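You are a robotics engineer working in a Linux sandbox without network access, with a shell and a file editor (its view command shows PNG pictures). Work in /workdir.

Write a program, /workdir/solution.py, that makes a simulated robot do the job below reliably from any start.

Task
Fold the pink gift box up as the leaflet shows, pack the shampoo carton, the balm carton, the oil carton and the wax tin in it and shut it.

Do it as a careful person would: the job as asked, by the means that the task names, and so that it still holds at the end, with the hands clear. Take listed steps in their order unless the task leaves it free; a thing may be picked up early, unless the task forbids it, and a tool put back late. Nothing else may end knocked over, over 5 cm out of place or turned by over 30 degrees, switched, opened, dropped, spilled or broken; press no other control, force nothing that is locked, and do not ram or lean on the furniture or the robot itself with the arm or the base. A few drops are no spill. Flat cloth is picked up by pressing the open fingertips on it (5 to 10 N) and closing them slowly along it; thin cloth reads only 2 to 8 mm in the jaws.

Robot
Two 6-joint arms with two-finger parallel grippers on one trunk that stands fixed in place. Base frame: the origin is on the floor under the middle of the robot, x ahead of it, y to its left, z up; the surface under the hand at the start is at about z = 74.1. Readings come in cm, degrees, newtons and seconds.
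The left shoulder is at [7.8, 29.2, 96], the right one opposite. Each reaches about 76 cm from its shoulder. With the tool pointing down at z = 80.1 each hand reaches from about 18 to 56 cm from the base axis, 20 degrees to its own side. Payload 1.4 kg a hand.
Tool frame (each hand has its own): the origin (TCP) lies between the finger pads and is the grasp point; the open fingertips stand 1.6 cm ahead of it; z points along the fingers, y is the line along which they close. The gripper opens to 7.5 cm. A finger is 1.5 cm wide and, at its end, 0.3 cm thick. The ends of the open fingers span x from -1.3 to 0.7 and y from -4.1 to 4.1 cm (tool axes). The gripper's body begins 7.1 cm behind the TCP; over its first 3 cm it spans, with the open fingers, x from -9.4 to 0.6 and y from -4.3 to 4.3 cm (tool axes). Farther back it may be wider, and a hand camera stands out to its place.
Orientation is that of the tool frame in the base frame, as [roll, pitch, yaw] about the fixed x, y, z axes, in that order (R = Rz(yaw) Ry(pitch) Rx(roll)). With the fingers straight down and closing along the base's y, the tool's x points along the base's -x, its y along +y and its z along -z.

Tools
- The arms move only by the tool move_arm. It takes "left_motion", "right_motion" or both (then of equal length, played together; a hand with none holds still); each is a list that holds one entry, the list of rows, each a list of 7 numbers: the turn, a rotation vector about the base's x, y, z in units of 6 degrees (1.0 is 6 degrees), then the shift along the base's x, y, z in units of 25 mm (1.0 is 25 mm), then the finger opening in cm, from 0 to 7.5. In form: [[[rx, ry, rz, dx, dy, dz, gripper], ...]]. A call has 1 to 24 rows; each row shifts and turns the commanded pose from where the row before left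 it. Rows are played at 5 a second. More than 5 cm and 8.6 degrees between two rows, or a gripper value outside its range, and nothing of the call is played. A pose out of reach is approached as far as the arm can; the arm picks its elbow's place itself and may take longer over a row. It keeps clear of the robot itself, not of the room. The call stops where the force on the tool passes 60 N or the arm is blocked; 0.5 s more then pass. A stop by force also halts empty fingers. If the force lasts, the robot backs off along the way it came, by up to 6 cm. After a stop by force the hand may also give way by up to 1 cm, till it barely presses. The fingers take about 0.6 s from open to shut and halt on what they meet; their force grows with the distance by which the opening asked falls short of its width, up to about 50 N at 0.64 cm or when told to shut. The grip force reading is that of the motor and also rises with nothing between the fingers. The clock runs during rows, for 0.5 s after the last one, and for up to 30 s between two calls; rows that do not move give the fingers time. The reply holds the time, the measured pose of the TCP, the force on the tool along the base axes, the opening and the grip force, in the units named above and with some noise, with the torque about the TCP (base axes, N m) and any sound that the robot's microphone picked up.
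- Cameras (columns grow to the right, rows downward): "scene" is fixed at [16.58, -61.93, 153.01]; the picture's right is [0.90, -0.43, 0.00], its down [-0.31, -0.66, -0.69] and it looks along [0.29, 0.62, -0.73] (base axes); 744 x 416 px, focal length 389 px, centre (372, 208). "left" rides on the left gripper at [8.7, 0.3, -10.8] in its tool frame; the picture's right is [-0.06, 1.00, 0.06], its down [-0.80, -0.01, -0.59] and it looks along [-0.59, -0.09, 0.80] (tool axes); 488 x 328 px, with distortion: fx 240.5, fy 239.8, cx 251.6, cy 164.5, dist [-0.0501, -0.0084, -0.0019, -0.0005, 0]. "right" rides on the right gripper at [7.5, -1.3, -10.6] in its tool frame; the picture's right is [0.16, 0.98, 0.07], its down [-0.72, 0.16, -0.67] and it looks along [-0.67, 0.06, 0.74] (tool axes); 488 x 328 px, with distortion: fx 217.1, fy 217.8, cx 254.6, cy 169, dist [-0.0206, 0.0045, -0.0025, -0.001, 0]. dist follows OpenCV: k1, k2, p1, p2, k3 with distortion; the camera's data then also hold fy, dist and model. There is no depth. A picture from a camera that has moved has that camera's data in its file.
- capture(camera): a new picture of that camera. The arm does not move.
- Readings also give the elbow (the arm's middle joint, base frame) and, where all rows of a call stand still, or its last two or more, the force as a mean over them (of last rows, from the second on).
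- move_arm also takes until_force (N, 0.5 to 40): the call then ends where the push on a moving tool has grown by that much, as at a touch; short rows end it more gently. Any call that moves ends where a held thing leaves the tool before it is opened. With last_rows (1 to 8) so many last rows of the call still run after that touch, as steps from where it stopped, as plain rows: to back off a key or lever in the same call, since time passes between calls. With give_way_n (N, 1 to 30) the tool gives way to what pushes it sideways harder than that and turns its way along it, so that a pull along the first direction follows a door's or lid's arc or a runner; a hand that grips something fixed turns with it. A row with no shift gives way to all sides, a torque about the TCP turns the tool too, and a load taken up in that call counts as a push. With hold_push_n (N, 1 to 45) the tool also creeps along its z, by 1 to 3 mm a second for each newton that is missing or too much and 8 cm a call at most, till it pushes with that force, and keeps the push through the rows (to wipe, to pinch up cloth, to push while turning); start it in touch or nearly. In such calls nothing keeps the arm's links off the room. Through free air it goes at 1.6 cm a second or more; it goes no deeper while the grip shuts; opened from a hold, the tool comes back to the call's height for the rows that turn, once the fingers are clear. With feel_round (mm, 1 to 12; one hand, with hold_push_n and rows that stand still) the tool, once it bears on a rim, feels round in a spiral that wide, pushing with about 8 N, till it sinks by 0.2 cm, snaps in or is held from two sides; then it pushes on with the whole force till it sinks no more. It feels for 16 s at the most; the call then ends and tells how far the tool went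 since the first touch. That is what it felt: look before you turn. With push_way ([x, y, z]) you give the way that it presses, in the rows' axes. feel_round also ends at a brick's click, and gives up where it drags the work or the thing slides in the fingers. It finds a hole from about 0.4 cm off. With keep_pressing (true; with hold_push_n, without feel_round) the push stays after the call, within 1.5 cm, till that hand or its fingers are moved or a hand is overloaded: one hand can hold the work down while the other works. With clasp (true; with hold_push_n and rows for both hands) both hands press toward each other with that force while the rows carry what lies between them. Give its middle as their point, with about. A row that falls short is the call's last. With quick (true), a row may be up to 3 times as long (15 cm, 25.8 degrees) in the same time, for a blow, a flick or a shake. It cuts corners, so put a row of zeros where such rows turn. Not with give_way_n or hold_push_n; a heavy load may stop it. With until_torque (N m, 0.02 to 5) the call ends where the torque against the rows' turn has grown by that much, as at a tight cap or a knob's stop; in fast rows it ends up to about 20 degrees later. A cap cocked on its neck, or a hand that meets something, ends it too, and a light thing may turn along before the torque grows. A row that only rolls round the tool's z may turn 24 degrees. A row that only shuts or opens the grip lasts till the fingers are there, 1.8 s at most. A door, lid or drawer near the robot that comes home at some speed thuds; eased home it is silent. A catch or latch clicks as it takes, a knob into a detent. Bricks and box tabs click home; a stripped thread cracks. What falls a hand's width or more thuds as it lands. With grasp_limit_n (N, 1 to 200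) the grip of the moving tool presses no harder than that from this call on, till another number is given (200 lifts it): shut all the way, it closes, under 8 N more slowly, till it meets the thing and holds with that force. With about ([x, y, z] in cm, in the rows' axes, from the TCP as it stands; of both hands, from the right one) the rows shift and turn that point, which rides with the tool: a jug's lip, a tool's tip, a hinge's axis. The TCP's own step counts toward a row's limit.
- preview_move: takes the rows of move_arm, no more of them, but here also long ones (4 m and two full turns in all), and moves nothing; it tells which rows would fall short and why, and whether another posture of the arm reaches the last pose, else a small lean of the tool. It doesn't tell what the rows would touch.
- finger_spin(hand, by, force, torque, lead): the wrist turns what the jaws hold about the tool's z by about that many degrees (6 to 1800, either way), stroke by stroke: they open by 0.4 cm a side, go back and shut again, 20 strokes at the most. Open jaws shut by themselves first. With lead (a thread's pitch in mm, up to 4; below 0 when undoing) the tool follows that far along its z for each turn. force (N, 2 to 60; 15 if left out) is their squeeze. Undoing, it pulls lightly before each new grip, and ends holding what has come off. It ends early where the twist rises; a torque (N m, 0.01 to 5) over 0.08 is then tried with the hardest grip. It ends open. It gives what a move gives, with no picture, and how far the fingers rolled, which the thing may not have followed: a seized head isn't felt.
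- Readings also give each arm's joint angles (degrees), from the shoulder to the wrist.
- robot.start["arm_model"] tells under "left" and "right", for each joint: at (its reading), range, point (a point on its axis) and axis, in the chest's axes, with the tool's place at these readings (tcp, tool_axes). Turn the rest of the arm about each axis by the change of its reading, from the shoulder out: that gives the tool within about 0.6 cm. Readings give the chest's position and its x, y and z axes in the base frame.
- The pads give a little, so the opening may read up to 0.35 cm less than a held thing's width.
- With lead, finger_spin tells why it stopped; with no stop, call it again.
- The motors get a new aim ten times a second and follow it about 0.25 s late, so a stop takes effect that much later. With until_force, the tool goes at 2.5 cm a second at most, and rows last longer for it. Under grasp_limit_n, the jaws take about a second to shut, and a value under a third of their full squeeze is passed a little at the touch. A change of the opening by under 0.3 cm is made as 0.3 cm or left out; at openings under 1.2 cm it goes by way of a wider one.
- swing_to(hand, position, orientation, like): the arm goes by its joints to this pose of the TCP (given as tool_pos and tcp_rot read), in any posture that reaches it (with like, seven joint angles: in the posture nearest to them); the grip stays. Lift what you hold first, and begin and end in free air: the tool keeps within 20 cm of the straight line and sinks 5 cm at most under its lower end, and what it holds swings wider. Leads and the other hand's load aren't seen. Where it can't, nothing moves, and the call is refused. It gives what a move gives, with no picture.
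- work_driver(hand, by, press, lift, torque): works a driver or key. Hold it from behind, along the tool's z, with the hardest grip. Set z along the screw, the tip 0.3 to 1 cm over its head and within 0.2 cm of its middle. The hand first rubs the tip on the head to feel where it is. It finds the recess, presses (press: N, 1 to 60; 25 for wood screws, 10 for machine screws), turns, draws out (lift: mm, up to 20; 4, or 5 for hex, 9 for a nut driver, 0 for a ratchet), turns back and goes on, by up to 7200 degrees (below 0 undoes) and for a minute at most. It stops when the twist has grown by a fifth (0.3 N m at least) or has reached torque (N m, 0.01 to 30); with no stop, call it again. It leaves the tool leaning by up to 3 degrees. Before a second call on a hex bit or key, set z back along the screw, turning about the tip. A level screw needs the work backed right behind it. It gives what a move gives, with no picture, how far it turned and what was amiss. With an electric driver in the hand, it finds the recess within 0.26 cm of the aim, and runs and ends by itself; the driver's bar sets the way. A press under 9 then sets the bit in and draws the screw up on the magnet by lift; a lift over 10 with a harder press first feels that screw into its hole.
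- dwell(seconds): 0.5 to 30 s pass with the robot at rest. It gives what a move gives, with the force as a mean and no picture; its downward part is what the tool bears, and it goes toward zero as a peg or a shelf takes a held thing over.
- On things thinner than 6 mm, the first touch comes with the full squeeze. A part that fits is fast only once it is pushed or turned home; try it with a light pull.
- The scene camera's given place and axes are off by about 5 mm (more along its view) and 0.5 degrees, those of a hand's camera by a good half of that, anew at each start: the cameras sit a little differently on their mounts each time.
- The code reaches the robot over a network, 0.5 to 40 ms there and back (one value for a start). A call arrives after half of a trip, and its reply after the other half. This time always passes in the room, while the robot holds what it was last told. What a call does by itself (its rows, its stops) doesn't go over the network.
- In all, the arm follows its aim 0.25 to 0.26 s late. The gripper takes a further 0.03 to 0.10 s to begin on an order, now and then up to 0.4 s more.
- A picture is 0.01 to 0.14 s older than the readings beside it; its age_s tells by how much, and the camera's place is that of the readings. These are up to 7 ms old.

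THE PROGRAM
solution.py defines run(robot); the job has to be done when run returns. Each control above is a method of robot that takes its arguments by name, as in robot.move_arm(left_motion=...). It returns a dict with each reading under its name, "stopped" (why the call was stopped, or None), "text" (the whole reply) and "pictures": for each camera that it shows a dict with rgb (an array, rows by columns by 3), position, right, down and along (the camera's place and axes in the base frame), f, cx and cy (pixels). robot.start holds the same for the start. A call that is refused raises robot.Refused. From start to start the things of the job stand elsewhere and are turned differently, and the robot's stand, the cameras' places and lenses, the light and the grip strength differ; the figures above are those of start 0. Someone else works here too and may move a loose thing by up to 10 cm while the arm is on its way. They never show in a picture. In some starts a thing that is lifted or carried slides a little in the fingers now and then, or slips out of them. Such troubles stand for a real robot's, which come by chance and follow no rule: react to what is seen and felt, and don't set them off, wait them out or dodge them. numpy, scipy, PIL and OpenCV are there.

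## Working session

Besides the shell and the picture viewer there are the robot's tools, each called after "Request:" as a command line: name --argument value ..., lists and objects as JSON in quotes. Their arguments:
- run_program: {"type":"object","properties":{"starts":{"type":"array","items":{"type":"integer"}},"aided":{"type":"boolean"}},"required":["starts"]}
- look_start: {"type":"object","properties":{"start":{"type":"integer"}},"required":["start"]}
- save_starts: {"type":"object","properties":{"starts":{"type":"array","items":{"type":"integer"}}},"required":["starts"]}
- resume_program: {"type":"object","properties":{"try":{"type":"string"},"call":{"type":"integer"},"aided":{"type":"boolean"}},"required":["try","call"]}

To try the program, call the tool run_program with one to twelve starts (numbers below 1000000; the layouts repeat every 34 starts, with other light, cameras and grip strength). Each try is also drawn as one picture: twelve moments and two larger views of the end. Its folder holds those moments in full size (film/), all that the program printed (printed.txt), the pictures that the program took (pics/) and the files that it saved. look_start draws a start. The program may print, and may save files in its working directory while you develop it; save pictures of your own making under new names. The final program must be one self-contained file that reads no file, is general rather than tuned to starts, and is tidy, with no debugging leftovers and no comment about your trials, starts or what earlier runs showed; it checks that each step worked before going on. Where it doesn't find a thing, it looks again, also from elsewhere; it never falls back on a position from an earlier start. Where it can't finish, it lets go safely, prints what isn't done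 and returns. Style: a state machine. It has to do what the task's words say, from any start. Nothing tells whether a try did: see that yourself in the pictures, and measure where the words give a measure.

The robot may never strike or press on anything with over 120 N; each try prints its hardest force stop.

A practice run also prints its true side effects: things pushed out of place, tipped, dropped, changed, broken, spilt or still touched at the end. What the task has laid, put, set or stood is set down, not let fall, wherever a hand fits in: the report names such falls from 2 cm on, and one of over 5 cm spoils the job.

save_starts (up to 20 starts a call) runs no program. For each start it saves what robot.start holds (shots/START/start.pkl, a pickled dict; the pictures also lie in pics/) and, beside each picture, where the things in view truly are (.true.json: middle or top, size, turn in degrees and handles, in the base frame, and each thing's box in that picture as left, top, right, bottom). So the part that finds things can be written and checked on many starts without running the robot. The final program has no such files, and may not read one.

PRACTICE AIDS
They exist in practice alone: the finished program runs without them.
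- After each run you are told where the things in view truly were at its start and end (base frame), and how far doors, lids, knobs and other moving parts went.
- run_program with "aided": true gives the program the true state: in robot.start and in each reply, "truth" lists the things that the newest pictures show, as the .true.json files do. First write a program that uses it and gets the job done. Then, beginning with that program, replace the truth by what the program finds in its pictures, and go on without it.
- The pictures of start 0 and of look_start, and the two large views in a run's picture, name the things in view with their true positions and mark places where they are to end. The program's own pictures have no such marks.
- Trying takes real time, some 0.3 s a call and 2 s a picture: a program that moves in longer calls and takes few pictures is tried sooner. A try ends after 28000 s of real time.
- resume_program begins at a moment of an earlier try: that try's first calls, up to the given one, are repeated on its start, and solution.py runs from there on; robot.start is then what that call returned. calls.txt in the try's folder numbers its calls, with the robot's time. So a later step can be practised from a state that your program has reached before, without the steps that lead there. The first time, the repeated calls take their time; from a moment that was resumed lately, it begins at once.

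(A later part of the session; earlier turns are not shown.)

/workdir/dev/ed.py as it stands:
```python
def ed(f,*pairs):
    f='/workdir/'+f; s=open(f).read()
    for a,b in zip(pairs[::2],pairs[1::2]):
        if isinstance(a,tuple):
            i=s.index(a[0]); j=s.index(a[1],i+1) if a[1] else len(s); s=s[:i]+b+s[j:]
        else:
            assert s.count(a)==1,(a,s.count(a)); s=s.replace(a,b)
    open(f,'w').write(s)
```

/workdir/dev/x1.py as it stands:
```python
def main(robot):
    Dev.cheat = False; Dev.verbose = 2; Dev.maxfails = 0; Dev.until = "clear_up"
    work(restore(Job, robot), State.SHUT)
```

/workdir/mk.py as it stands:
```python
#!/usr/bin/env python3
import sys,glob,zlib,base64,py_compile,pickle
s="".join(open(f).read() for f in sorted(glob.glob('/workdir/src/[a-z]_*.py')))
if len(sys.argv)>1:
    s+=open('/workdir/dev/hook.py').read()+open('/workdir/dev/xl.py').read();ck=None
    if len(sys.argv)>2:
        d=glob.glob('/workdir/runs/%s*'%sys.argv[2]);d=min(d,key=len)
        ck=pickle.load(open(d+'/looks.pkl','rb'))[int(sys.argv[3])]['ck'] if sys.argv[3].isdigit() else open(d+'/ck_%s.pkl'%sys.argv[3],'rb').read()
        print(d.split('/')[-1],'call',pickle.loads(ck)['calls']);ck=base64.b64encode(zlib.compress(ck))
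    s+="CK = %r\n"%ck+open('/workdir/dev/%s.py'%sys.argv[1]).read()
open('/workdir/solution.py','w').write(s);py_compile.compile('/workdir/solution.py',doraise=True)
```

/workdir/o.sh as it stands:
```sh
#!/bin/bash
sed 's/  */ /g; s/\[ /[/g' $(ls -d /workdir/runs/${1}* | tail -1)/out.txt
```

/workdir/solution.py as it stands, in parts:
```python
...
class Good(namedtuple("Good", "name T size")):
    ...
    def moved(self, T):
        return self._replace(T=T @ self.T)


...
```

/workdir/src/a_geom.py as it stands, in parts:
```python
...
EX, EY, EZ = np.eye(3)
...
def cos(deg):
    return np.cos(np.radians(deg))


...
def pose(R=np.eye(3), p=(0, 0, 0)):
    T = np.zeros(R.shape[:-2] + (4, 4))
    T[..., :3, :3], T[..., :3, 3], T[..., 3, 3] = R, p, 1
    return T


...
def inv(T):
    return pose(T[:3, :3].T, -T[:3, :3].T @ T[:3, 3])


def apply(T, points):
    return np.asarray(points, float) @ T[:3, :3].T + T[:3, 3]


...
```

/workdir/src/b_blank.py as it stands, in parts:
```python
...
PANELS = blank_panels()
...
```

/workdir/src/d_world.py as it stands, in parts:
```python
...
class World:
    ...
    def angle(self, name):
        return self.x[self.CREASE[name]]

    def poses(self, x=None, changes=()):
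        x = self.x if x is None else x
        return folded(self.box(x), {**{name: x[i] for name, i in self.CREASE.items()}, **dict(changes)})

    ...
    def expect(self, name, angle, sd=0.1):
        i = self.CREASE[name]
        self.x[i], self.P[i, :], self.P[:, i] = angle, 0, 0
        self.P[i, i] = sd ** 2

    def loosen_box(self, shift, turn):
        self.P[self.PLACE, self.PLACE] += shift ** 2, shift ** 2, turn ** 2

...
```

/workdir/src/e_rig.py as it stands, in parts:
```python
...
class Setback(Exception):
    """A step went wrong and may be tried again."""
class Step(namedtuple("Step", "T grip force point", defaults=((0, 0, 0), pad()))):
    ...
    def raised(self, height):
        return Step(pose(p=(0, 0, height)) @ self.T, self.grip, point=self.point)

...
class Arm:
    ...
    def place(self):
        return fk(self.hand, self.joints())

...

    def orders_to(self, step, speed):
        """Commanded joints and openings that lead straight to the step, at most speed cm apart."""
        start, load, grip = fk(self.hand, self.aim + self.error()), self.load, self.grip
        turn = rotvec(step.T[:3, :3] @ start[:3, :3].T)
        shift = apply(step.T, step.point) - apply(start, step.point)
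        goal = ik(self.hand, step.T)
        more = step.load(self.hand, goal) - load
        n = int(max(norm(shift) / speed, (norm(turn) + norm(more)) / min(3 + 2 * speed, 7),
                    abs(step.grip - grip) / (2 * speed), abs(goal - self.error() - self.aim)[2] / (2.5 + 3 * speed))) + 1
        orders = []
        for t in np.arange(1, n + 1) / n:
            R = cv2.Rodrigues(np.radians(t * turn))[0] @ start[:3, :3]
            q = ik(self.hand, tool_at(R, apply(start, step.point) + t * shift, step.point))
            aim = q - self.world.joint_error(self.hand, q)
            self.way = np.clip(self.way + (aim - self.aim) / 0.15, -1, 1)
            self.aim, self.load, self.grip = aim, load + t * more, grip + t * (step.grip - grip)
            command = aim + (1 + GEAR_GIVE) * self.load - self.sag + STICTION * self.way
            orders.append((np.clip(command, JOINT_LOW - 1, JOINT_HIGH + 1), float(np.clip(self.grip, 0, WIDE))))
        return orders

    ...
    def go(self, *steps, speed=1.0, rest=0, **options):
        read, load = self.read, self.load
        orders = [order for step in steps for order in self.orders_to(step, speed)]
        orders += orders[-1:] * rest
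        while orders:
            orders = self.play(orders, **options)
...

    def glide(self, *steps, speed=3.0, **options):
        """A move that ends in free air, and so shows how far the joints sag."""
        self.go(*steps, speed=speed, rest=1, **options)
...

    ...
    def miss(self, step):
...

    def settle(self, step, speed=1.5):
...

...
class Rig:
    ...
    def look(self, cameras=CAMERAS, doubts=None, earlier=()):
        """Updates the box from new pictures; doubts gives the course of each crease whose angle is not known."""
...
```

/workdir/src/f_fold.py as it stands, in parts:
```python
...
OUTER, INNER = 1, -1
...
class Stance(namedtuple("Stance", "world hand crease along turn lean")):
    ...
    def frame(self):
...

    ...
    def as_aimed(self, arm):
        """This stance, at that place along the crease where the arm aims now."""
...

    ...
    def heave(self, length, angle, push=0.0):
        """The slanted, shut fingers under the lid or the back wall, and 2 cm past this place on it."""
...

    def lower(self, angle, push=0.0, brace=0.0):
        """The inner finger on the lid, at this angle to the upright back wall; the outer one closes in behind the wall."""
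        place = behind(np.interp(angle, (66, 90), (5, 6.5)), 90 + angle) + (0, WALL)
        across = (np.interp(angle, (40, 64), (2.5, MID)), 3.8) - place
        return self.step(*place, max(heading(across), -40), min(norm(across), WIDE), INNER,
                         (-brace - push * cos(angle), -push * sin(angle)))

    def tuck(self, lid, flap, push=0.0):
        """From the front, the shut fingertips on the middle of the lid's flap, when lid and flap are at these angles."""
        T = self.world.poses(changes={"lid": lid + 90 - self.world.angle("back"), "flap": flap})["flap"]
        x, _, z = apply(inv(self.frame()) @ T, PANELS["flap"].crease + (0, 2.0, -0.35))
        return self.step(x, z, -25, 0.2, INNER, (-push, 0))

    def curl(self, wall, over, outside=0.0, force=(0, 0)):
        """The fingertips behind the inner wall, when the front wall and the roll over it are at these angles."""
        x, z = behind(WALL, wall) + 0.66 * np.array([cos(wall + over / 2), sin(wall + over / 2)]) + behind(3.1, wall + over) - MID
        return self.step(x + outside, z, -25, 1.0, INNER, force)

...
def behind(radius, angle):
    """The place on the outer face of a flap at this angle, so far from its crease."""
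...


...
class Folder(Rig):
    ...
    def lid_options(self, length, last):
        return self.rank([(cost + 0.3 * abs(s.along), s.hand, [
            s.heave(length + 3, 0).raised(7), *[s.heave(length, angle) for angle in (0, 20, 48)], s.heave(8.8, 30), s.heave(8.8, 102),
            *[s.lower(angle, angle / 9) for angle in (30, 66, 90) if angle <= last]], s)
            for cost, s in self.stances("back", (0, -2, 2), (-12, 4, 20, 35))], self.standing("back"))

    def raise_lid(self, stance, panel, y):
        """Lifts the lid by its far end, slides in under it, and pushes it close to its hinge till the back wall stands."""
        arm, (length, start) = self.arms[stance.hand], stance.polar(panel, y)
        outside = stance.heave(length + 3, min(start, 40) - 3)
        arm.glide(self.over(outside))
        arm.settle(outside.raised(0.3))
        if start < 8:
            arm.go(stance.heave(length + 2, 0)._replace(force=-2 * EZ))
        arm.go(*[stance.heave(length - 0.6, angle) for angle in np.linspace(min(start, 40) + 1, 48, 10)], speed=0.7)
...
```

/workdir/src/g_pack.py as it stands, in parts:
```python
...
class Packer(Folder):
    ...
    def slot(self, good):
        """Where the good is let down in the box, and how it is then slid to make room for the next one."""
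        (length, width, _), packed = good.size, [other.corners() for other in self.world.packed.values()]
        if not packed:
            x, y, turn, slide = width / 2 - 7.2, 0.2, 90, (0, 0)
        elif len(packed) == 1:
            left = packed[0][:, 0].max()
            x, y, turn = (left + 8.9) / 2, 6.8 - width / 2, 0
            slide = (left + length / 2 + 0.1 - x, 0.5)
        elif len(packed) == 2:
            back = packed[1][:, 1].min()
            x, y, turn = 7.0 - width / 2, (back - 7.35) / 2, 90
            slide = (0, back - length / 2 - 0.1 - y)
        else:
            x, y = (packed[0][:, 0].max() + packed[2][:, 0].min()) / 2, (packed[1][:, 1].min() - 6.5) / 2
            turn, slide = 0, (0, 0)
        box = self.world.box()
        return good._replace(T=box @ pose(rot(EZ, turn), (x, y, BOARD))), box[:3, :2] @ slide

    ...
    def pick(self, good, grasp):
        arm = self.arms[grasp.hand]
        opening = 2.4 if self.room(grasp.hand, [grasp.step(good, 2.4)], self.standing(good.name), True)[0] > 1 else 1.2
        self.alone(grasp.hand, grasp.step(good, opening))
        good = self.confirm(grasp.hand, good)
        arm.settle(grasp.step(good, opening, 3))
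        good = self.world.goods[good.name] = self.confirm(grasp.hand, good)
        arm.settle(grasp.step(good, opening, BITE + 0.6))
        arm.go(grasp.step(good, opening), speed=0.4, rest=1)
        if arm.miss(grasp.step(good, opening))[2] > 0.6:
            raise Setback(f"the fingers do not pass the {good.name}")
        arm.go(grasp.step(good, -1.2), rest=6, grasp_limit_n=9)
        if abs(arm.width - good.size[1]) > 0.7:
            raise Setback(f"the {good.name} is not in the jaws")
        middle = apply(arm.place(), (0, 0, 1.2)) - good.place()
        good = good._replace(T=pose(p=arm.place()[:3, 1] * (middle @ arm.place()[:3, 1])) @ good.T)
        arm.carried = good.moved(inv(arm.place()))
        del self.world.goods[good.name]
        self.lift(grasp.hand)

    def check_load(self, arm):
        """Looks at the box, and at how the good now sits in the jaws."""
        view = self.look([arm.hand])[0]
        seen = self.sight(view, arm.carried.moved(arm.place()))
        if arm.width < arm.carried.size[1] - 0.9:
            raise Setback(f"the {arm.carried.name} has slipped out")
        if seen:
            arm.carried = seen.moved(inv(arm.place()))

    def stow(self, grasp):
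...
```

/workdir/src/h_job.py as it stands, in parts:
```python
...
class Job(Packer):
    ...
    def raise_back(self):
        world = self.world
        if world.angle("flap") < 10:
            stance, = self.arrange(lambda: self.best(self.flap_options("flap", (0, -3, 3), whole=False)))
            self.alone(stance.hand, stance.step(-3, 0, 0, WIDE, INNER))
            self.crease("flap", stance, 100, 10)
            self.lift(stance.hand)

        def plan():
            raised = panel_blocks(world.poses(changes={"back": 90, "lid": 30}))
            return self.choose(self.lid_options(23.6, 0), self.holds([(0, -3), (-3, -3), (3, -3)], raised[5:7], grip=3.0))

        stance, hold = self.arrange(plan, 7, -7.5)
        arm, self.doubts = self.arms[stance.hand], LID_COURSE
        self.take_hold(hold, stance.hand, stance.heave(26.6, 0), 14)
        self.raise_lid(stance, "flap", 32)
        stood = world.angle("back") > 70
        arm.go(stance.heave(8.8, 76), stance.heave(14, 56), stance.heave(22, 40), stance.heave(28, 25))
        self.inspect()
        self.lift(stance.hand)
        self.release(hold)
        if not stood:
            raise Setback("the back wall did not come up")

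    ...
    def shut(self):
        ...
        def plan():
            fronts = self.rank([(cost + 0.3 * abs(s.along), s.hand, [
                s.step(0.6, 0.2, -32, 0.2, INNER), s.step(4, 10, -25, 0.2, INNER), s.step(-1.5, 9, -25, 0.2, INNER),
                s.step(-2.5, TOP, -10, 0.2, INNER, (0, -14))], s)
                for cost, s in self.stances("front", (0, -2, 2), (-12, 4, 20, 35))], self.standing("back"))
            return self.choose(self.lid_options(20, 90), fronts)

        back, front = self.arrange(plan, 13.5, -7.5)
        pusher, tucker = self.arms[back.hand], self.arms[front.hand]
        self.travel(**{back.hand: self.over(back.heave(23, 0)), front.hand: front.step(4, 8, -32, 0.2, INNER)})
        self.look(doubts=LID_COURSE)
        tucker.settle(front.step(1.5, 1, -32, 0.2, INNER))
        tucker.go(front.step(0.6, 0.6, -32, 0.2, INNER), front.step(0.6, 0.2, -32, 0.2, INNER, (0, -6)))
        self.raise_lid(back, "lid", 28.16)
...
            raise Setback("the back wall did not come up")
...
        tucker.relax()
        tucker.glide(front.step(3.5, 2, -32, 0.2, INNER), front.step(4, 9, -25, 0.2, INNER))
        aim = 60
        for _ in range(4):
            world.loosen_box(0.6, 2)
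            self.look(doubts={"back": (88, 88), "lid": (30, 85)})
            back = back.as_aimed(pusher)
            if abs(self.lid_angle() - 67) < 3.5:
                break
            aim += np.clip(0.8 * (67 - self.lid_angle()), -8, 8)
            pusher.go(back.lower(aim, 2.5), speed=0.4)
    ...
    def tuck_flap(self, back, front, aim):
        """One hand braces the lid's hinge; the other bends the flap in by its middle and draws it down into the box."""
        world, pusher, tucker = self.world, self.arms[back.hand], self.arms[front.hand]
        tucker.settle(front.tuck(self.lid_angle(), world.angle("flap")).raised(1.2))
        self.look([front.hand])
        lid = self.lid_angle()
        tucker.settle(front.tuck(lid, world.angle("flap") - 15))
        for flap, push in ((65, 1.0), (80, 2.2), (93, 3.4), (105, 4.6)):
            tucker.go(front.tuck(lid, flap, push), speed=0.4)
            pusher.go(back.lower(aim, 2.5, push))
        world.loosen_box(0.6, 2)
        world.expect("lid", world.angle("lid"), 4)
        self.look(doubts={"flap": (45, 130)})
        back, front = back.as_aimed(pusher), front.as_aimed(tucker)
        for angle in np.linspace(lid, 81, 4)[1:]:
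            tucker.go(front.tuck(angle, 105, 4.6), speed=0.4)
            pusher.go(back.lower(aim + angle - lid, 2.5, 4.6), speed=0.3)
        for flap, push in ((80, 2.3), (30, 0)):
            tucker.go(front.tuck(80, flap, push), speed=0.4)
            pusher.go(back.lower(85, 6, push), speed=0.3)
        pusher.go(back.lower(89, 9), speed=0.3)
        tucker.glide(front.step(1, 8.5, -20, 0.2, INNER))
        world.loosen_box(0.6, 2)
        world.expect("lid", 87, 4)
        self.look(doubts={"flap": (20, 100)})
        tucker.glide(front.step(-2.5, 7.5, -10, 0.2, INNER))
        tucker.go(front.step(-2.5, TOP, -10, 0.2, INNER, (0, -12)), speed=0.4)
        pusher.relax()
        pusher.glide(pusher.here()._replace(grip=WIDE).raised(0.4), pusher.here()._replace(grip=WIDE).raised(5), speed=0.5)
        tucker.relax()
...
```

Request:
resume_program --try "066_start14" --call 759 --aided true

```text
start 14: the program ran to its end; ended at 1238 s after 160 calls; force stops 0; side effects: care box lid is still touched; care box flap is still touched; picture: runs/067_start14/film.png
truly, at the start (base frame, cm): pink gift box middle [39.6, -3.4, 74.2], turned -9.0 degrees; shampoo carton middle [37.3, -35.5, 75.2], turned -90.0 degrees; pink gift box inside top [39.6, -3.3, 74.4], turned -9.0 degrees; balm carton middle [54.0, 34.3, 75.1], turned 18.0 degrees; oil carton middle [52.1, -31.5, 75.1], turned -6.0 degrees; wax tin middle [44.3, 46.0, 75.2], turned -179.0 degrees; pink gift box left lid wing middle [32.6, 18.8, 74.2], turned to 0.0 degrees (shut 90.0, open 0.0); pink gift box lid middle [42.9, 16.8, 74.2], turned to 0.0 degrees (shut 90.0, open 0.0); pink gift box left back ear middle [29.9, 8.8, 74.2], turned to 0.0 degrees (shut 90.0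, open 0.0); pink gift box lid flap middle [44.4, 26.3, 74.2], turned to 0.0 degrees (shut 90.0, open 0.0); pink gift box back wall middle [41.3, 7.0, 74.2], turned to -0.0 degrees (shut 90.0, open 0.0); pink gift box left front ear middle [26.5, -12.2, 74.2], turned to -0.0 degrees (shut 90.0, open 0.0); pink gift box wall top middle [37.5, -16.5, 74.2], turned to -0.0 degrees (shut 90.0, open 0.0); pink gift box right lid wing middle [53.3, 15.5, 74.2], turned to 0.0 degrees (shut 90.0, open 0.0); pink gift box front wall middle [37.9, -13.8, 74.2], turned to -0.0 degrees (shut 90.0, open 0.0); pink gift box inner wall middle [37.0, -19.1, 74.2], turned to 0.0 degrees (shut 90.0, open 0.0)
truly, at the end (base frame, cm): pink gift box middle [41.4, -18.4, 74.2], turned 4.0 degrees; shampoo carton middle [43.5, -12.9, 75.5], turned 1.0 degrees; pink gift box inside top [41.4, -18.3, 74.4], turned 4.0 degrees; balm carton middle [36.1, -17.3, 75.4], turned -86.0 degrees; oil carton middle [47.4, -19.2, 75.4], turned 93.0 degrees; wax tin middle [41.3, -17.9, 75.5], turned -137.0 degrees; pink gift box lid middle [40.9, -11.0, 84.6], turned to 68.1 degrees (shut 90.0, open 0.0); pink gift box back wall middle [40.7, -8.8, 76.1], turned to 50.8 degrees (shut 90.0, open 0.0); pink gift box lid flap middle [41.3, -16.6, 91.4], turned to 57.0 degrees (shut 90.0, open 0.0); pink gift box wall top middle [42.0, -26.3, 79.0], turned to 81.0 degrees (shut 90.0, open 0.0); pink gift box right back ear middle [47.4, -10.2, 76.6], turned to 90.6 degrees (shut 90.0, open 0.0); pink gift box right lid wing middle [49.4, -12.1, 84.0], turned to 99.0 degrees (shut 90.0, open 0.0); pink gift box inner wall middle [42.0, -25.9, 76.7], turned to 98.1 degrees (shut 90.0, open 0.0); pink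 gift box left back ear middle [34.3, -11.2, 76.6], turned to 90.7 degrees (shut 90.0, open 0.0); pink gift box front wall middle [42.1, -26.6, 76.6], turned to 89.5 degrees (shut 90.0, open 0.0); pink gift box right side middle [50.6, -17.7, 76.6], turned to 88.7 degrees (shut 90.0, open 0.0)
truly, parts that move: pink gift box left lid wing turns from 90 (shut) to 0 (open) degrees: 0 at the start, 0 to 162.5 on the way, 91 at the end; pink gift box lid turns from 90 (shut) to 0 (open) degrees: 0 at the start, 0 to 88.9 on the way, 68.1 at the end; pink gift box left back ear turns from 90 (shut) to 0 (open) degrees: 0 at the start, 0 to 91.4 on the way, 90.7 at the end; pink gift box lid flap turns from 90 (shut) to 0 (open) degrees: 0 at the start, 0 to 104.7 on the way, 57 at the end; pink gift box back wall turns from 90 (shut) to 0 (open) degrees: -0 at the start, -0 to 52.8 on the way, 50.8 at the end; pink gift box left front ear turns from 90 (shut) to 0 (open) degrees: -0 at the start, -0 to 89.6 on the way, 89.6 at the end; pink gift box wall top turns from 90 (shut) to 0 (open) degrees: -0 at the start, -0 to 81 on the way, 81 at the end; pink gift box right lid wing turns from 90 (shut) to 0 (open) degrees: 0 at the start, 0 to 172 on the way, 99 at the end
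```

```bash
cd /workdir && ./o.sh | cut -c1-150 | head -120
```

```text
== pack
 pick balm carton Grasp(hand='left', turn=0, lean=30)
 stow Grasp(hand='left', turn=180, lean=30)
 pick shampoo carton Grasp(hand='right', turn=180, lean=0)
 stow Grasp(hand='right', turn=0, lean=0)
 r [2.6 5.6 1.8] m [0.3 0.6 0.7] F [1 2 -3] g4.6/10 be+=80
 r [2.1 5.8 2. ] m [0.1 0.2 0.2] F [2 1 0] g4.6/10 be+=78
 r [2.2 5.9 2.2] m [0.1 0.1 0.2] F [2 2 -1] g5.6/0 be+=73
 look#7 c821 rs 0.88 [-0.9 -1.5 0.1 -2.2] be+:92/73
 look#8 c824 lrs 0.88 [-0.9 -1.5 0.1 -2.2] be+:92/73
 pick oil carton Grasp(hand='right', turn=180, lean=10)
 stow Grasp(hand='right', turn=0, lean=10)
 look#9 c836 r 0.79 [-0.9 -1.5 0.1 -2.2] be+:92/73
 look#10 c840 r 0.79 [-0.9 -1.5 0.1 -2.2] be+:92/73
 look#11 c850 rs 0.80 [-0.8 -1.5 0.1 -2.4] be+:92/72
 look#12 c853 lrs 0.83 [-0.8 -1.5 0.1 -2.5] be+:91/72
 pick wax tin Grasp(hand='left', turn=270, lean=10)
 stow Grasp(hand='left', turn=330, lean=10)
CK pack c882 t=1179 w-=91 lid=6 be-=91 flap=58 back=3 fe-=90 rim=81 w+=99 front=90 inner=98 s-=89 be+=72 fe+=90 s+=89 box=39.9,-5.5,2,t0
 cpu 5
== shut
 look#16 c887 lrs 0.85 [-0.8 -1.6 0.1 -2.5] lid:5/6 back:3/3
 raise_lid left back 0 -90 35 lid 28.2
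 l [-0. 20.3 12.7] m [-0. 0.4 -0.2] F [1 0 2] g0.3/0 lid=41 back=14 box=39.9,-5.5,2,t2
 l [1.5 13. 2.3] m [1.5 1.5 0.3] F [1 -7 -4] g0.3/0 lid=64 be+=74 box=39.9,-5.8,2,t0
 l [1.3 12.4 2.5] m [1.3 4.1 -1.4] F [5 -17 -7] g0.2/0 lid=89 back=16
 l [0.4 11.3 3.3] m [0.4 7.2 -4.5] F [7 -21 -10] g6.5/0 lid=84 back=25 be+=80 box=39.6,-6.7,4,t0
 r [1.2 -10.9 0.4] m [-0.1 -1.7 -0. ] F [-3 4 -2] g0.3/0 back=28 box=39.6,-7.7,5,t0
 r [2.3 -13.1 8.5] m [0.3 -0.9 -0.5] F [-4 2 2] g0.3/0 lid=65 back=41 be+=84 box=39.5,-11.2,13,t25
 look#17 c906 lrs 0.16 [-1.8 3.1 0.1 -12.3] lid:63/65 back:89/42 be+:70/84
 l [0.7 5. 5.7] m [-0.7 1.2 -1.4] F [0 -3 -2] g5.9/0 back=53 be+=88 box=39.8,-12.1,12,t0
 look#18 c910 lrs 0.78 [-1. -1.5 0.1 -2.6] lid:66/66 back:53/53 be+:70/88
 l [2.8 4.4 6.2] m [0.4 1.3 -0.5] F [1 -5 -5] g5.9/0 box=41.2,-17.5,5,t0
 look#19 c914 lrs 0.87 [-1.3 -1.7 0.1 -2.2] lid:67/66 back:52/53 be+:70/88
 l [1.5 9.6 6.2] m [0.7 7.3 0.2] F [9 -19 -18] g6.2/0 lid=68 back=51 box=41.4,-18.3,4,t0
 look#20 c918 lrs 0.84 [-1.3 -1.7 0.1 -2. ] lid:69/68 back:49/51 be+:71/88
 l [1.3 10.3 6.3] m [0.7 8.5 1.1] F [7 -16 -16] g6.5/0 be+=91
SETBACK the lid does not come down shut ['shut']
 cpu 8
END call 919 t=1238 w-=91 lid=68 be-=91 flap=57 back=51 fe-=90 rim=81 w+=99 front=90 inner=98 s-=89 be+=91 fe+=90 s+=89 box=41.4,-18.4,4,t0
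```

```bash
cd /workdir && python3 - <<'E'
exec(open('dev/ed.py').read())
ed('src/f_fold.py',
'''        arm.go(stance.heave(14, 44), stance.heave(5.8, 36), speed=0.8)
        arm.go(*[stance.heave(5.8, angle, angle / 22) for angle in (45, 60, 76, 90)], speed=0.5, rest=1)
''','''        arm.go(stance.heave(14, 40), stance.heave(8.8, 30), speed=0.8)
        arm.go(*[stance.heave(8.8, angle, 2.5) for angle in np.linspace(40, 102, 7)], speed=0.5, rest=1)
        self.world.loosen_box(0.6, 2)
        self.look(doubts={"back": (10, 60, 92), "lid": (10, 30, 60)})
''', 's.heave(5.8, 36), s.heave(5.8, 90),', 's.heave(8.8, 30), s.heave(8.8, 102),',
 'and pushes the back wall upright."""', 'and pushes it close to its hinge till the back wall stands."""')
ed('src/h_job.py', '''        self.look(doubts={"back": (0, 60, 92), "lid": (0, 10, 16)})
''','', 'stance.heave(5.8, 76), stance.heave(14, 60)', 'stance.heave(8.8, 76), stance.heave(14, 56)',
'"back": 90, "lid": 18', '"back": 90, "lid": 30',
'''        pusher.go(back.heave(11.5, 96, 2), *[back.lower(angle, 2.5) for angle in (30, 40, 48, 56)], speed=0.5)''',
'''        if world.angle("back") < 75:
            raise Setback("the back wall did not come up")
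        pusher.go(back.heave(11.5, 108, 2), *[back.lower(angle, 2.5) for angle in (40, 48, 56)], speed=0.5)''')
E
sed -i 's/State.PACK/State.SHUT/; s/Dev.verbose = 1/Dev.verbose = 2/' dev/x1.py; ./mk.py x1 067 pack
```

```text
067_start14 call 882
```

Request:
resume_program --try "067_start14" --call 882 --aided true

```text
start 14: the program ran to its end; ended at 1199 s after 15 calls; force stops 1, the hardest at 60 N; side effects: the hand isn't clear of care box; picture: runs/068_start14/film.png
truly, at the start (base frame, cm): pink gift box middle [39.6, -3.4, 74.2], turned -9.0 degrees; shampoo carton middle [37.3, -35.5, 75.2], turned -90.0 degrees; pink gift box inside top [39.6, -3.3, 74.4], turned -9.0 degrees; balm carton middle [54.0, 34.3, 75.1], turned 18.0 degrees; oil carton middle [52.1, -31.5, 75.1], turned -6.0 degrees; wax tin middle [44.3, 46.0, 75.2], turned -179.0 degrees; pink gift box left lid wing middle [32.6, 18.8, 74.2], turned to 0.0 degrees (shut 90.0, open 0.0); pink gift box lid middle [42.9, 16.8, 74.2], turned to 0.0 degrees (shut 90.0, open 0.0); pink gift box left back ear middle [29.9, 8.8, 74.2], turned to 0.0 degrees (shut 90.0, open 0.0); pink gift box lid flap middle [44.4, 26.3, 74.2], turned to 0.0 degrees (shut 90.0, open 0.0); pink gift box back wall middle [41.3, 7.0, 74.2], turned to -0.0 degrees (shut 90.0, open 0.0); pink gift box left front ear middle [26.5, -12.2, 74.2], turned to -0.0 degrees (shut 90.0, open 0.0); pink gift box wall top middle [37.5, -16.5, 74.2], turned to -0.0 degrees (shut 90.0, open 0.0); pink gift box right lid wing middle [53.3, 15.5, 74.2], turned to 0.0 degrees (shut 90.0, open 0.0); pink gift box front wall middle [37.9, -13.8, 74.2], turned to -0.0 degrees (shut 90.0, open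 0.0); pink gift box inner wall middle [37.0, -19.1, 74.2], turned to 0.0 degrees (shut 90.0, open 0.0)
truly, at the end (base frame, cm): pink gift box middle [39.9, -5.5, 74.2], turned 2.0 degrees; shampoo carton middle [42.3, 0.4, 75.5], turned 1.0 degrees; pink gift box inside top [39.9, -5.3, 74.4], turned 2.0 degrees; balm carton middle [34.9, -5.3, 75.4], turned -88.0 degrees; oil carton middle [46.1, -5.8, 75.4], turned 91.0 degrees; wax tin middle [40.1, -6.2, 75.5], turned -140.0 degrees; pink gift box front wall middle [40.2, -13.6, 76.6], turned to 89.5 degrees (shut 90.0, open 0.0); pink gift box inner wall middle [40.1, -12.9, 76.7], turned to 98.1 degrees (shut 90.0, open 0.0); pink gift box lid flap middle [39.0, 23.3, 78.6], turned to 58.1 degrees (shut 90.0, open 0.0); pink gift box wall top middle [40.2, -13.3, 79.0], turned to 81.0 degrees (shut 90.0, open 0.0); pink gift box lid middle [39.2, 15.0, 75.6], turned to 6.0 degrees (shut 90.0, open 0.0); pink gift box right side middle [49.1, -5.1, 76.6], turned to 88.6 degrees (shut 90.0, open 0.0); pink gift box left lid wing middle [30.6, 14.7, 77.5], turned to 91.1 degrees (shut 90.0, open 0.0); pink gift box right lid wing middle [47.6, 15.3, 77.5], turned to 99.2 degrees (shut 90.0, open 0.0); pink gift box left side middle [30.7, -5.8, 76.6], turned to 88.7 degrees (shut 90.0, open 0.0); pink gift box right back ear middle [46.3, 3.4, 76.6], turned to 71.6 degrees (shut 90.0, open 0.0)
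truly, parts that move: pink gift box left lid wing turns from 90 (shut) to 0 (open) degrees: 0 at the start, 0 to 91.1 on the way, 91.1 at the end; pink gift box lid turns from 90 (shut) to 0 (open) degrees: 0 at the start, 0 to 6 on the way, 6 at the end; pink gift box left back ear turns from 90 (shut) to 0 (open) degrees: 0 at the start, 0 to 91.3 on the way, 91.2 at the end; pink gift box lid flap turns from 90 (shut) to 0 (open) degrees: 0 at the start, 0 to 58.1 on the way, 58.1 at the end; pink gift box back wall turns from 90 (shut) to 0 (open) degrees: -0 at the start, -0 to 2.8 on the way, 2.8 at the end; pink gift box left front ear turns from 90 (shut) to 0 (open) degrees: -0 at the start, -0 to -0 on the way, -0 at the end; pink gift box wall top turns from 90 (shut) to 0 (open) degrees: -0 at the start, -0 to 81 on the way, 81 at the end; pink gift box right lid wing turns from 90 (shut) to 0 (open) degrees: 0 at the start, 0 to 99.2 on the way, 99.2 at the end
```

```bash
cd /workdir && ./o.sh | cut -c1-150 | head -120
```

```text
== shut
 l [0.2 30.4 9. ] m [0.2 -0.1 0.5] F [0 0 1] g0.3/0 
 r [1.1 -12.4 7.9] m [0. -0.1 -0.2] F [1 0 -1] g0.3/0 
 look#0 c887 lrs 0.85 [-0.8 -1.6 0.1 -2.5] lid:5/6 back:3/3
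 r [2. -9.7 0.8] m [0. -0.1 -0.2] F [-1 0 0] g0.3/0 
 r [2. -9.6 0.8] m [0. 0. -0.2] F [1 0 0] g0.3/0 
 r [2.1 -9.6 0.8] m [0.1 0.1 -0.2] F [-1 0 -1] g0.3/0 
 r [2.1 -9. 0.3] m [0.1 -0.2 0.1] F [3 1 -8] g0.3/0 
 raise_lid left back 0 -90 35 lid 28.2
 l [-0.1 30.1 8.7] m [-0.1 -0.2 0.1] F [0 -1 -1] g0.3/0 
 l [-0.2 30.3 0.4] m [-0.2 0. -0.2] F [0 0 0] g0.3/0 
 l [-0.1 30.4 0.4] m [-0.1 0.1 -0.2] F [0 1 1] g0.3/0 
 l [-0. 30.2 0.5] m [-0. -0. -0.1] F [0 1 1] g0.3/0 
 l [-0.1 30. 0.4] m [-0.1 0.7 0.1] F [2 -4 -3] g0.3/0 
 >> stopped in row 4 (left hand): the force on the tool passed its limit at 60 N (the readings are from after the stop); the commanded pose is now the
 l [-0.1 29.2 0.3] m [-0.1 9.3 -12.7] F [1 0 -1] g0.3/0 
SETBACK the left arm was stopped play ['shut', 'f', 'raise_lid']
 cpu 2
END call 897 t=1199 w-=91 lid=6 be-=91 flap=58 back=3 fe-=90 rim=81 w+=99 front=90 inner=98 s-=89 be+=72 fe+=90 s+=89 box=39.9,-5.5,2,t0
```

```bash
cd /workdir && python3 - <<'E'
exec(open('dev/ed.py').read())
ed('src/f_fold.py',
'''        arm.settle(outside.raised(0.3))
        if start < 8:
            arm.go(stance.heave(length + 2, 0)._replace(force=-2 * EZ))
        arm.go(*[stance.heave(length - 0.6, angle) for angle in np.linspace(min(start, 40) + 1, 48, 10)], speed=0.7)
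''','''        arm.settle(outside.raised(0.5))
        arm.go(outside._replace(force=-2 * EZ), speed=0.3)
        clear = arm.miss(outside)[2] + 0.35   # slanted fingertips would jam on the table
        arm.go(outside.raised(clear), *[stance.heave(length - 0.6, angle).raised(clear)
                                        for angle in np.linspace(min(start, 40) + 1, 48, 10)], speed=0.7)
''')
E
./mk.py x1 067 pack
```

```text
067_start14 call 882
```

Request:
resume_program --try "067_start14" --call 882 --aided true

```text
start 14: the program ran to its end; ended at 1215 s after 21 calls; force stops 0; side effects: care box front is still touched; care box lid is still touched; picture: runs/069_start14/film.png
truly, at the start (base frame, cm): pink gift box middle [39.6, -3.4, 74.2], turned -9.0 degrees; shampoo carton middle [37.3, -35.5, 75.2], turned -90.0 degrees; pink gift box inside top [39.6, -3.3, 74.4], turned -9.0 degrees; balm carton middle [54.0, 34.3, 75.1], turned 18.0 degrees; oil carton middle [52.1, -31.5, 75.1], turned -6.0 degrees; wax tin middle [44.3, 46.0, 75.2], turned -179.0 degrees; pink gift box left lid wing middle [32.6, 18.8, 74.2], turned to 0.0 degrees (shut 90.0, open 0.0); pink gift box lid middle [42.9, 16.8, 74.2], turned to 0.0 degrees (shut 90.0, open 0.0); pink gift box left back ear middle [29.9, 8.8, 74.2], turned to 0.0 degrees (shut 90.0, open 0.0); pink gift box lid flap middle [44.4, 26.3, 74.2], turned to 0.0 degrees (shut 90.0, open 0.0); pink gift box back wall middle [41.3, 7.0, 74.2], turned to -0.0 degrees (shut 90.0, open 0.0); pink gift box left front ear middle [26.5, -12.2, 74.2], turned to -0.0 degrees (shut 90.0, open 0.0); pink gift box wall top middle [37.5, -16.5, 74.2], turned to -0.0 degrees (shut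 90.0, open 0.0); pink gift box right lid wing middle [53.3, 15.5, 74.2], turned to 0.0 degrees (shut 90.0, open 0.0); pink gift box front wall middle [37.9, -13.8, 74.2], turned to -0.0 degrees (shut 90.0, open 0.0); pink gift box inner wall middle [37.0, -19.1, 74.2], turned to 0.0 degrees (shut 90.0, open 0.0)
truly, at the end (base frame, cm): pink gift box middle [40.0, -5.7, 74.2], turned 2.0 degrees; shampoo carton middle [42.4, 0.0, 75.5], turned 1.0 degrees; pink gift box inside top [40.0, -5.5, 74.4], turned 2.0 degrees; balm carton middle [35.0, -5.5, 75.4], turned -88.0 degrees; oil carton middle [46.2, -6.2, 75.4], turned 91.0 degrees; wax tin middle [40.2, -6.4, 75.5], turned -141.0 degrees; pink gift box front wall middle [40.2, -13.9, 76.6], turned to 89.5 degrees (shut 90.0, open 0.0); pink gift box inner wall middle [40.2, -13.2, 76.7], turned to 98.0 degrees (shut 90.0, open 0.0); pink gift box wall top middle [40.2, -13.6, 79.0], turned to 81.0 degrees (shut 90.0, open 0.0); pink gift box lid middle [39.7, 4.8, 83.1], turned to 87.5 degrees (shut 90.0, open 0.0); pink gift box back wall middle [39.7, 4.7, 75.0], turned to 18.6 degrees (shut 90.0, open 0.0); pink gift box left back ear middle [33.2, 1.9, 76.6], turned to 91.2 degrees (shut 90.0, open 0.0); pink gift box right back ear middle [46.4, 2.9, 76.7], turned to 76.8 degrees (shut 90.0, open 0.0); pink gift box left lid wing middle [31.1, 2.7, 82.9], turned to 91.1 degrees (shut 90.0, open 0.0); pink gift box right lid wing middle [48.1, 3.2, 82.9], turned to 99.2 degrees (shut 90.0, open 0.0); pink gift box right side middle [49.2, -5.5, 76.6], turned to 88.4 degrees (shut 90.0, open 0.0)
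truly, parts that move: pink gift box left lid wing turns from 90 (shut) to 0 (open) degrees: 0 at the start, 0 to 91.1 on the way, 91.1 at the end; pink gift box lid turns from 90 (shut) to 0 (open) degrees: 0 at the start, 0 to 87.5 on the way, 87.5 at the end; pink gift box left back ear turns from 90 (shut) to 0 (open) degrees: 0 at the start, 0 to 91.2 on the way, 91.2 at the end; pink gift box lid flap turns from 90 (shut) to 0 (open) degrees: 0 at the start, 0 to 58.5 on the way, 58.5 at the end; pink gift box back wall turns from 90 (shut) to 0 (open) degrees: -0 at the start, -0 to 18.6 on the way, 18.6 at the end; pink gift box left front ear turns from 90 (shut) to 0 (open) degrees: -0 at the start, -0 to 89.6 on the way, 89.6 at the end; pink gift box wall top turns from 90 (shut) to 0 (open) degrees: -0 at the start, -0 to 81 on the way, 81 at the end; pink gift box right lid wing turns from 90 (shut) to 0 (open) degrees: 0 at the start, 0 to 99.2 on the way, 99.2 at the end
```

```bash
cd /workdir && ./o.sh | cut -c1-150 | tail -n +12 | head -120
```

```text
 l [0.2 30.3 0.8] m [0.2 0. 0. ] F [0 1 0] g0.3/0 
 l [0.2 30.3 0.8] m [0.2 0. 0. ] F [0 0 0] g0.3/0 
 l [-0.2 30.2 0.4] m [-0.2 -0.1 0.1] F [0 -1 -4] g0.3/0 
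 l [-0. 20.2 13. ] m [-0. 0.3 -0.4] F [0 -1 0] g0.3/0 lid=42 back=14 box=39.9,-5.5,2,t2
 l [0.2 14.7 2.8] m [0.2 0.3 -0.2] F [1 -1 -1] g0.3/0 lid=37 be+=74 box=39.9,-5.6,2,t0
 l [0.1 12.2 3.8] m [0.1 5.3 -3. ] F [4 -15 -7] g0.1/0 lid=88 back=19 be+=77
 look#1 c903 lrs 0.90 [-0.9 -1.6 0.1 -2.9] lid:88/88 back:19/19 be+:70/77
SETBACK the back wall did not come up shut ['shut']
 cpu 3
END call 903 t=1214 w-=91 lid=88 be-=91 flap=58 back=19 fe-=90 rim=81 w+=99 front=90 inner=98 s-=89 be+=77 fe+=90 s+=88 box=40.0,-5.7,2,t0
```

```bash
cd /workdir && python3 - <<'E'
exec(open('dev/ed.py').read())
ed('src/g_pack.py',
'''        middle = apply(arm.place(), (0, 0, 1.2)) - good.place()
        good = good._replace(T=pose(p=arm.place()[:3, 1] * (middle @ arm.place()[:3, 1])) @ good.T)
        arm.carried = good.moved(inv(arm.place()))
''','''        arm.carry(good)
''','''            arm.carried = seen.moved(inv(arm.place()))
''','''            arm.carry(seen)
''', '0.1 - x, 0.5)', '0.1 - x, 0.2)')
ed('src/e_rig.py','''    def orders_to(''','''    def carry(self, good):
        """Notes how the good sits in the jaws, which centre it between them."""
        good = good.moved(inv(self.place()))
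        self.carried = good.moved(pose(p=-good.place()[1] * EY))

    def orders_to(''')
E
sed -i 's/State.SHUT/State.PACK/; s/Dev.verbose = 2/Dev.verbose = 1/' dev/x1.py; ./mk.py x1 066 fold_tucks
```

```text
066_start14 call 759
```

Request:
resume_program --try "066_start14" --call 759 --aided true

```text
start 14: the program ran to its end; ended at 1268 s after 204 calls; force stops 0; side effects: care box lid is still touched; picture: runs/070_start14/film.png
truly, at the start (base frame, cm): pink gift box middle [39.6, -3.4, 74.2], turned -9.0 degrees; shampoo carton middle [37.3, -35.5, 75.2], turned -90.0 degrees; pink gift box inside top [39.6, -3.3, 74.4], turned -9.0 degrees; balm carton middle [54.0, 34.3, 75.1], turned 18.0 degrees; oil carton middle [52.1, -31.5, 75.1], turned -6.0 degrees; wax tin middle [44.3, 46.0, 75.2], turned -179.0 degrees; pink gift box left lid wing middle [32.6, 18.8, 74.2], turned to 0.0 degrees (shut 90.0, open 0.0); pink gift box lid middle [42.9, 16.8, 74.2], turned to 0.0 degrees (shut 90.0, open 0.0); pink gift box left back ear middle [29.9, 8.8, 74.2], turned to 0.0 degrees (shut 90.0, open 0.0); pink gift box lid flap middle [44.4, 26.3, 74.2], turned to 0.0 degrees (shut 90.0, open 0.0); pink gift box back wall middle [41.3, 7.0, 74.2], turned to -0.0 degrees (shut 90.0, open 0.0); pink gift box left front ear middle [26.5, -12.2, 74.2], turned to -0.0 degrees (shut 90.0, open 0.0); pink gift box wall top middle [37.5, -16.5, 74.2], turned to -0.0 degrees (shut 90.0, open 0.0); pink gift box right lid wing middle [53.3, 15.5, 74.2], turned to 0.0 degrees (shut 90.0, open 0.0); pink gift box front wall middle [37.9, -13.8, 74.2], turned to -0.0 degrees (shut 90.0, open 0.0); pink gift box inner wall middle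 [37.0, -19.1, 74.2], turned to 0.0 degrees (shut 90.0, open 0.0)
truly, at the end (base frame, cm): pink gift box lid flap middle [40.1, -15.5, 83.2], turned to -5.9 degrees (shut 90.0, open 0.0); pink gift box lid middle [39.6, -6.3, 80.7], turned to 80.2 degrees (shut 90.0, open 0.0); pink gift box back wall middle [39.2, 1.0, 76.6], turned to 86.0 degrees (shut 90.0, open 0.0); pink gift box right side middle [48.8, -6.8, 76.6], turned to 89.1 degrees (shut 90.0, open 0.0); pink gift box left lid wing middle [30.9, -7.5, 79.1], turned to 90.5 degrees (shut 90.0, open 0.0); pink gift box left side middle [30.5, -7.8, 76.6], turned to 89.1 degrees (shut 90.0, open 0.0); leaflet middle [72.6, 0.1, 87.4], turned -101.0 degrees
truly, parts that move: pink gift box left lid wing turns from 90 (shut) to 0 (open) degrees: 0 at the start, 0 to 91.1 on the way, 90.5 at the end; pink gift box lid turns from 90 (shut) to 0 (open) degrees: 0 at the start, 0 to 91.8 on the way, 80.2 at the end; pink gift box left back ear turns from 90 (shut) to 0 (open) degrees: 0 at the start, 0 to 92.6 on the way, 89.4 at the end; pink gift box lid flap turns from 90 (shut) to 0 (open) degrees: 0 at the start, -37.7 to 84.2 on the way, -5.9 at the end; pink gift box back wall turns from 90 (shut) to 0 (open) degrees: -0 at the start, -0 to 90.7 on the way, 86 at the end; pink gift box left front ear turns from 90 (shut) to 0 (open) degrees: -0 at the start, -0 to 89.6 on the way, 89.6 at the end; pink gift box wall top turns from 90 (shut) to 0 (open) degrees: -0 at the start, -0 to 81 on the way, 81 at the end; pink gift box right lid wing turns from 90 (shut) to 0 (open) degrees: 0 at the start, 0 to 99.2 on the way, 99.2 at the end
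```

```bash
cd /workdir && ./o.sh | cut -c1-150 | head -120
```

```text
== pack
 pick balm carton Grasp(hand='left', turn=0, lean=30)
 stow Grasp(hand='left', turn=180, lean=30)
 l [-5.3 1.3 1.1] m [0.3 -0.1 0.2] F [0 0 0] g4.8/0 back=4
 pick shampoo carton Grasp(hand='right', turn=180, lean=0)
 l [-8.7 42.8 17.6] m [-0.2 -0. 0.2] F [0 0 0] g4.8/0 lid=7
 stow Grasp(hand='right', turn=0, lean=0)
 r [2.2 4.7 1.4] m [0.3 0. 0.1] F [1 1 -1] g4.6/9 be+=88
 r [1.8 4.9 1.8] m [0.3 0.1 0.4] F [0 0 0] g5.6/0 be+=81
 pick oil carton Grasp(hand='right', turn=180, lean=10)
 stow Grasp(hand='right', turn=0, lean=10)
 pick wax tin Grasp(hand='left', turn=60, lean=0)
 stow Grasp(hand='left', turn=60, lean=0)
CK pack c893 t=1186 w-=91 lid=7 be-=91 flap=58 back=4 fe-=90 rim=81 w+=99 front=90 inner=98 s-=89 be+=81 fe+=90 s+=89 box=39.6,-5.5,1,t0
 cpu 6
== shut
 look#19 c898 lrs 0.87 [-0.8 -1.6 0.1 -2.8] lid:6/7 back:5/4
 raise_lid left back 0 -90 35 lid 28.2
 l [-0. 20.1 12.7] m [-0. 0.2 -0.4] F [0 0 2] g0.2/0 lid=26 back=29
 l [0.2 14.4 3. ] m [0.2 -0.1 0. ] F [0 -1 -1] g0.2/0 lid=24 back=25
 l [0.3 6.7 7.2] m [0.3 -0.2 0.3] F [1 -2 -2] g0.2/0 lid=33 back=90 be+=90 box=39.6,-5.8,1,t0
 look#20 c913 lrs 0.89 [-0.8 -1.5 0.1 -2.7] lid:33/33 back:91/90 be+:81/90
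 l [-0.2 5.7 6.2] m [-0.2 1.6 -1.6] F [3 -5 -4] g6.4/0 lid=63 be+=92
 look#21 c919 lrs 0.65 [-0.8 -1.6 0.1 -2.1] lid:64/63 back:89/91 be+:81/92
 l [0.3 4.6 6.4] m [-0.2 0.9 -0.9] F [3 -4 -4] g5.8/0 lid=65 box=39.4,-7.0,3,t0
 look#22 c923 lrs 0.74 [-0.8 -1.5 0.1 -2. ] lid:63/65 back:93/91 be+:81/92
 tuck_flap left back -0.6 -90 35 right front 2 90 -12 63.2
 look#23 c925 r 0.89 [-0.8 -1.5 0.1 -2.1] be+:81/92
 r [2.1 -7.4 10.2] m [0.1 0.3 0.1] F [0 1 -2] g0.2/0 flap=60
 l [0.4 5.2 6.1] m [-0.2 1.4 -1.2] F [1 -6 -3] g5.8/0 lid=67 box=39.5,-7.4,3,t0
 r [2.2 -7.7 9.8] m [0.2 -0.3 0.2] F [0 3 -2] g0.2/0 flap=65
 r [2.2 -7.6 9.7] m [0.2 -0.5 0.3] F [3 5 -2] g0.2/0 flap=74
 r [2.2 -7.4 9.5] m [0.2 -0.8 0.3] F [-2 8 -2] g0.2/0 flap=84
 look#24 c939 lrs 0.74 [-0.8 -1.6 0.1 -2.3] flap:130/84 be+:81/92
 r [2.3 -6.8 8.8] m [0.4 0.3 0.9] F [-3 5 -3] g0.2/0 lid=77 be-=89 flap=76 back=86
 l [-0.4 3.6 6.6] m [-1. 0.1 -0.3] F [3 -7 -5] g5.9/4 lid=74 back=89
 r [2.4 -7.3 7.6] m [0.5 0. 1. ] F [0 4 -4] g0.2/0 lid=78
 l [-0.4 3.3 6.3] m [-1. 0.3 -0.3] F [5 -8 -7] g6.0/0 lid=76 flap=78
 r [2.4 -7.4 7.7] m [0.4 0.9 1.9] F [-2 2 -2] g0.2/0 back=91
 l [-0.3 3.2 6.6] m [-0.9 1.1 1. ] F [6 -11 -17] g6.5/0 be-=92
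 l [-0.2 3. 5.8] m [-0.7 1. 0.2] F [5 -5 -12] g6.6/0 lid=85 flap=40
 l [-0.2 2.7 5.9] m [-0.8 1. 0.7] F [4 -5 -16] g6.6/0 flap=37
 r [2. -9.2 8.6] m [0.1 -0. 0.1] F [0 0 0] g0.2/0 flap=35
 look#25 c954 lrs 0.88 [-0.9 -1.2 0.1 -2.2] flap:27/35 be+:83/92
 r [2.2 -5.7 5.1] m [0.3 -0.1 0.1] F [0 0 -10] g0.2/0 lid=91 flap=-38 back=89
 l [-0.3 5.8 5.1] m [-0. -0.2 0.1] F [0 0 1] g6.6/0 be-=90 flap=-36
 r [1.1 -5.7 5.5] m [-0.2 0.2 0.3] F [-3 0 -1] g0.2/0 flap=-10
 r [1.2 -5.4 8.8] m [0.1 0.3 0.2] F [-3 0 0] g0.2/0 lid=80 flap=-6 back=86
 look#26 c963 lrs 0.78 [-1.2 -1.7 0.1 -2.1] lid:75/80 flap:21/-6 back:85/86 be+:83/92
SETBACK the lid does not stay shut shut ['shut']
 cpu 7
END call 963 t=1268 w-=90 lid=80 be-=89 flap=-6 back=86 fe-=90 rim=81 w+=99 front=89 inner=98 s-=89 be+=92 fe+=90 s+=89 box=39.6,-7.3,3,t0
```

```bash
cd /workdir && python3 - <<'E'
exec(open('dev/ed.py').read())
ed('src/f_fold.py',
'behind(np.interp(angle, (66, 90), (5, 6.5)), 90 + angle)', 'behind(5.6, 90 + angle)',
('    def tuck(','    def curl('), '''    def tuck(self, lid, flap, push=0.0, down=0.0):
        """From the front, the shut fingertips on the face of the lid's flap, when lid and flap are at these angles."""
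        T = self.world.poses(changes={"lid": lid + 90 - self.world.angle("back"), "flap": flap})["flap"]
        x, _, z = apply(inv(self.frame()) @ T, PANELS["flap"].crease + (0, 2.8, -0.3))
        return self.step(x, z, -40, 0.2, INNER, (-push, -push * cos(lid) - down))

''')
ed('src/h_job.py',
's.step(4, 10, -25, 0.2, INNER), s.step(-1.5, 9, -25, 0.2, INNER),', 's.step(4, 10, -32, 0.2, INNER), s.step(-1.5, 7, -40, 0.2, INNER),',
'''pusher.go(back.heave(11.5, 108, 2), *[back.lower(angle, 2.5) for angle in (40, 48, 56)], speed=0.5)''',
'''pusher.go(back.heave(8.8, 80), back.heave(8.8, 56), back.heave(12.2, 56), speed=0.8)
        pusher.go(*[back.heave(12.2, angle, 1.5) for angle in (75, 92, 105)],
                  *[back.lower(angle, 2.2) for angle in (40, 48, 56, 62)], speed=0.5)''',
'front.step(4, 9, -25, 0.2, INNER))', 'front.step(4, 9, -32, 0.2, INNER))', 'aim = 60', 'aim = 62',
('        for flap, push in ((65, 1.0)', '        tucker.glide(front.step(1, 8.5'), '''        push = 1.0
        for bends in ((68, 80, 92, 104, 104), (104, 104)):
            for flap in bends:
                step = front.tuck(lid, flap, push)
                tucker.go(step, speed=0.4)
                push = np.clip(push + 3 * tucker.miss(step) @ front.frame()[:3, 0] + (flap < 100), 1, 11)
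                pusher.go(back.lower(aim, 2.2, max(push - 2.5, 0)))
            world.loosen_box(0.4, 1)
            world.expect("lid", world.angle("lid"), 4)
            self.look(doubts={"flap": (60, 120)})
            back, front = back.as_aimed(pusher), front.as_aimed(tucker)
        for angle in np.linspace(lid, 79, 4)[1:]:
            tucker.go(front.tuck(angle, 104, push, 1), speed=0.4)
            pusher.go(back.lower(aim + angle - lid, 2.2, max(push - 2.5, 0)), speed=0.3)
        for flap, share in ((90, 0.5), (60, 0)):
            tucker.go(front.tuck(78, flap, share * push), speed=0.4)
            pusher.go(back.lower(84, 4, share * push), speed=0.3)
        pusher.go(back.lower(89, 8), speed=0.3)
''')
E
sed -i 's/State.PACK/State.SHUT/; s/Dev.verbose = 1/Dev.verbose = 2/' dev/x1.py; ./mk.py x1 070 pack
```

```text
070_start14 call 893
```

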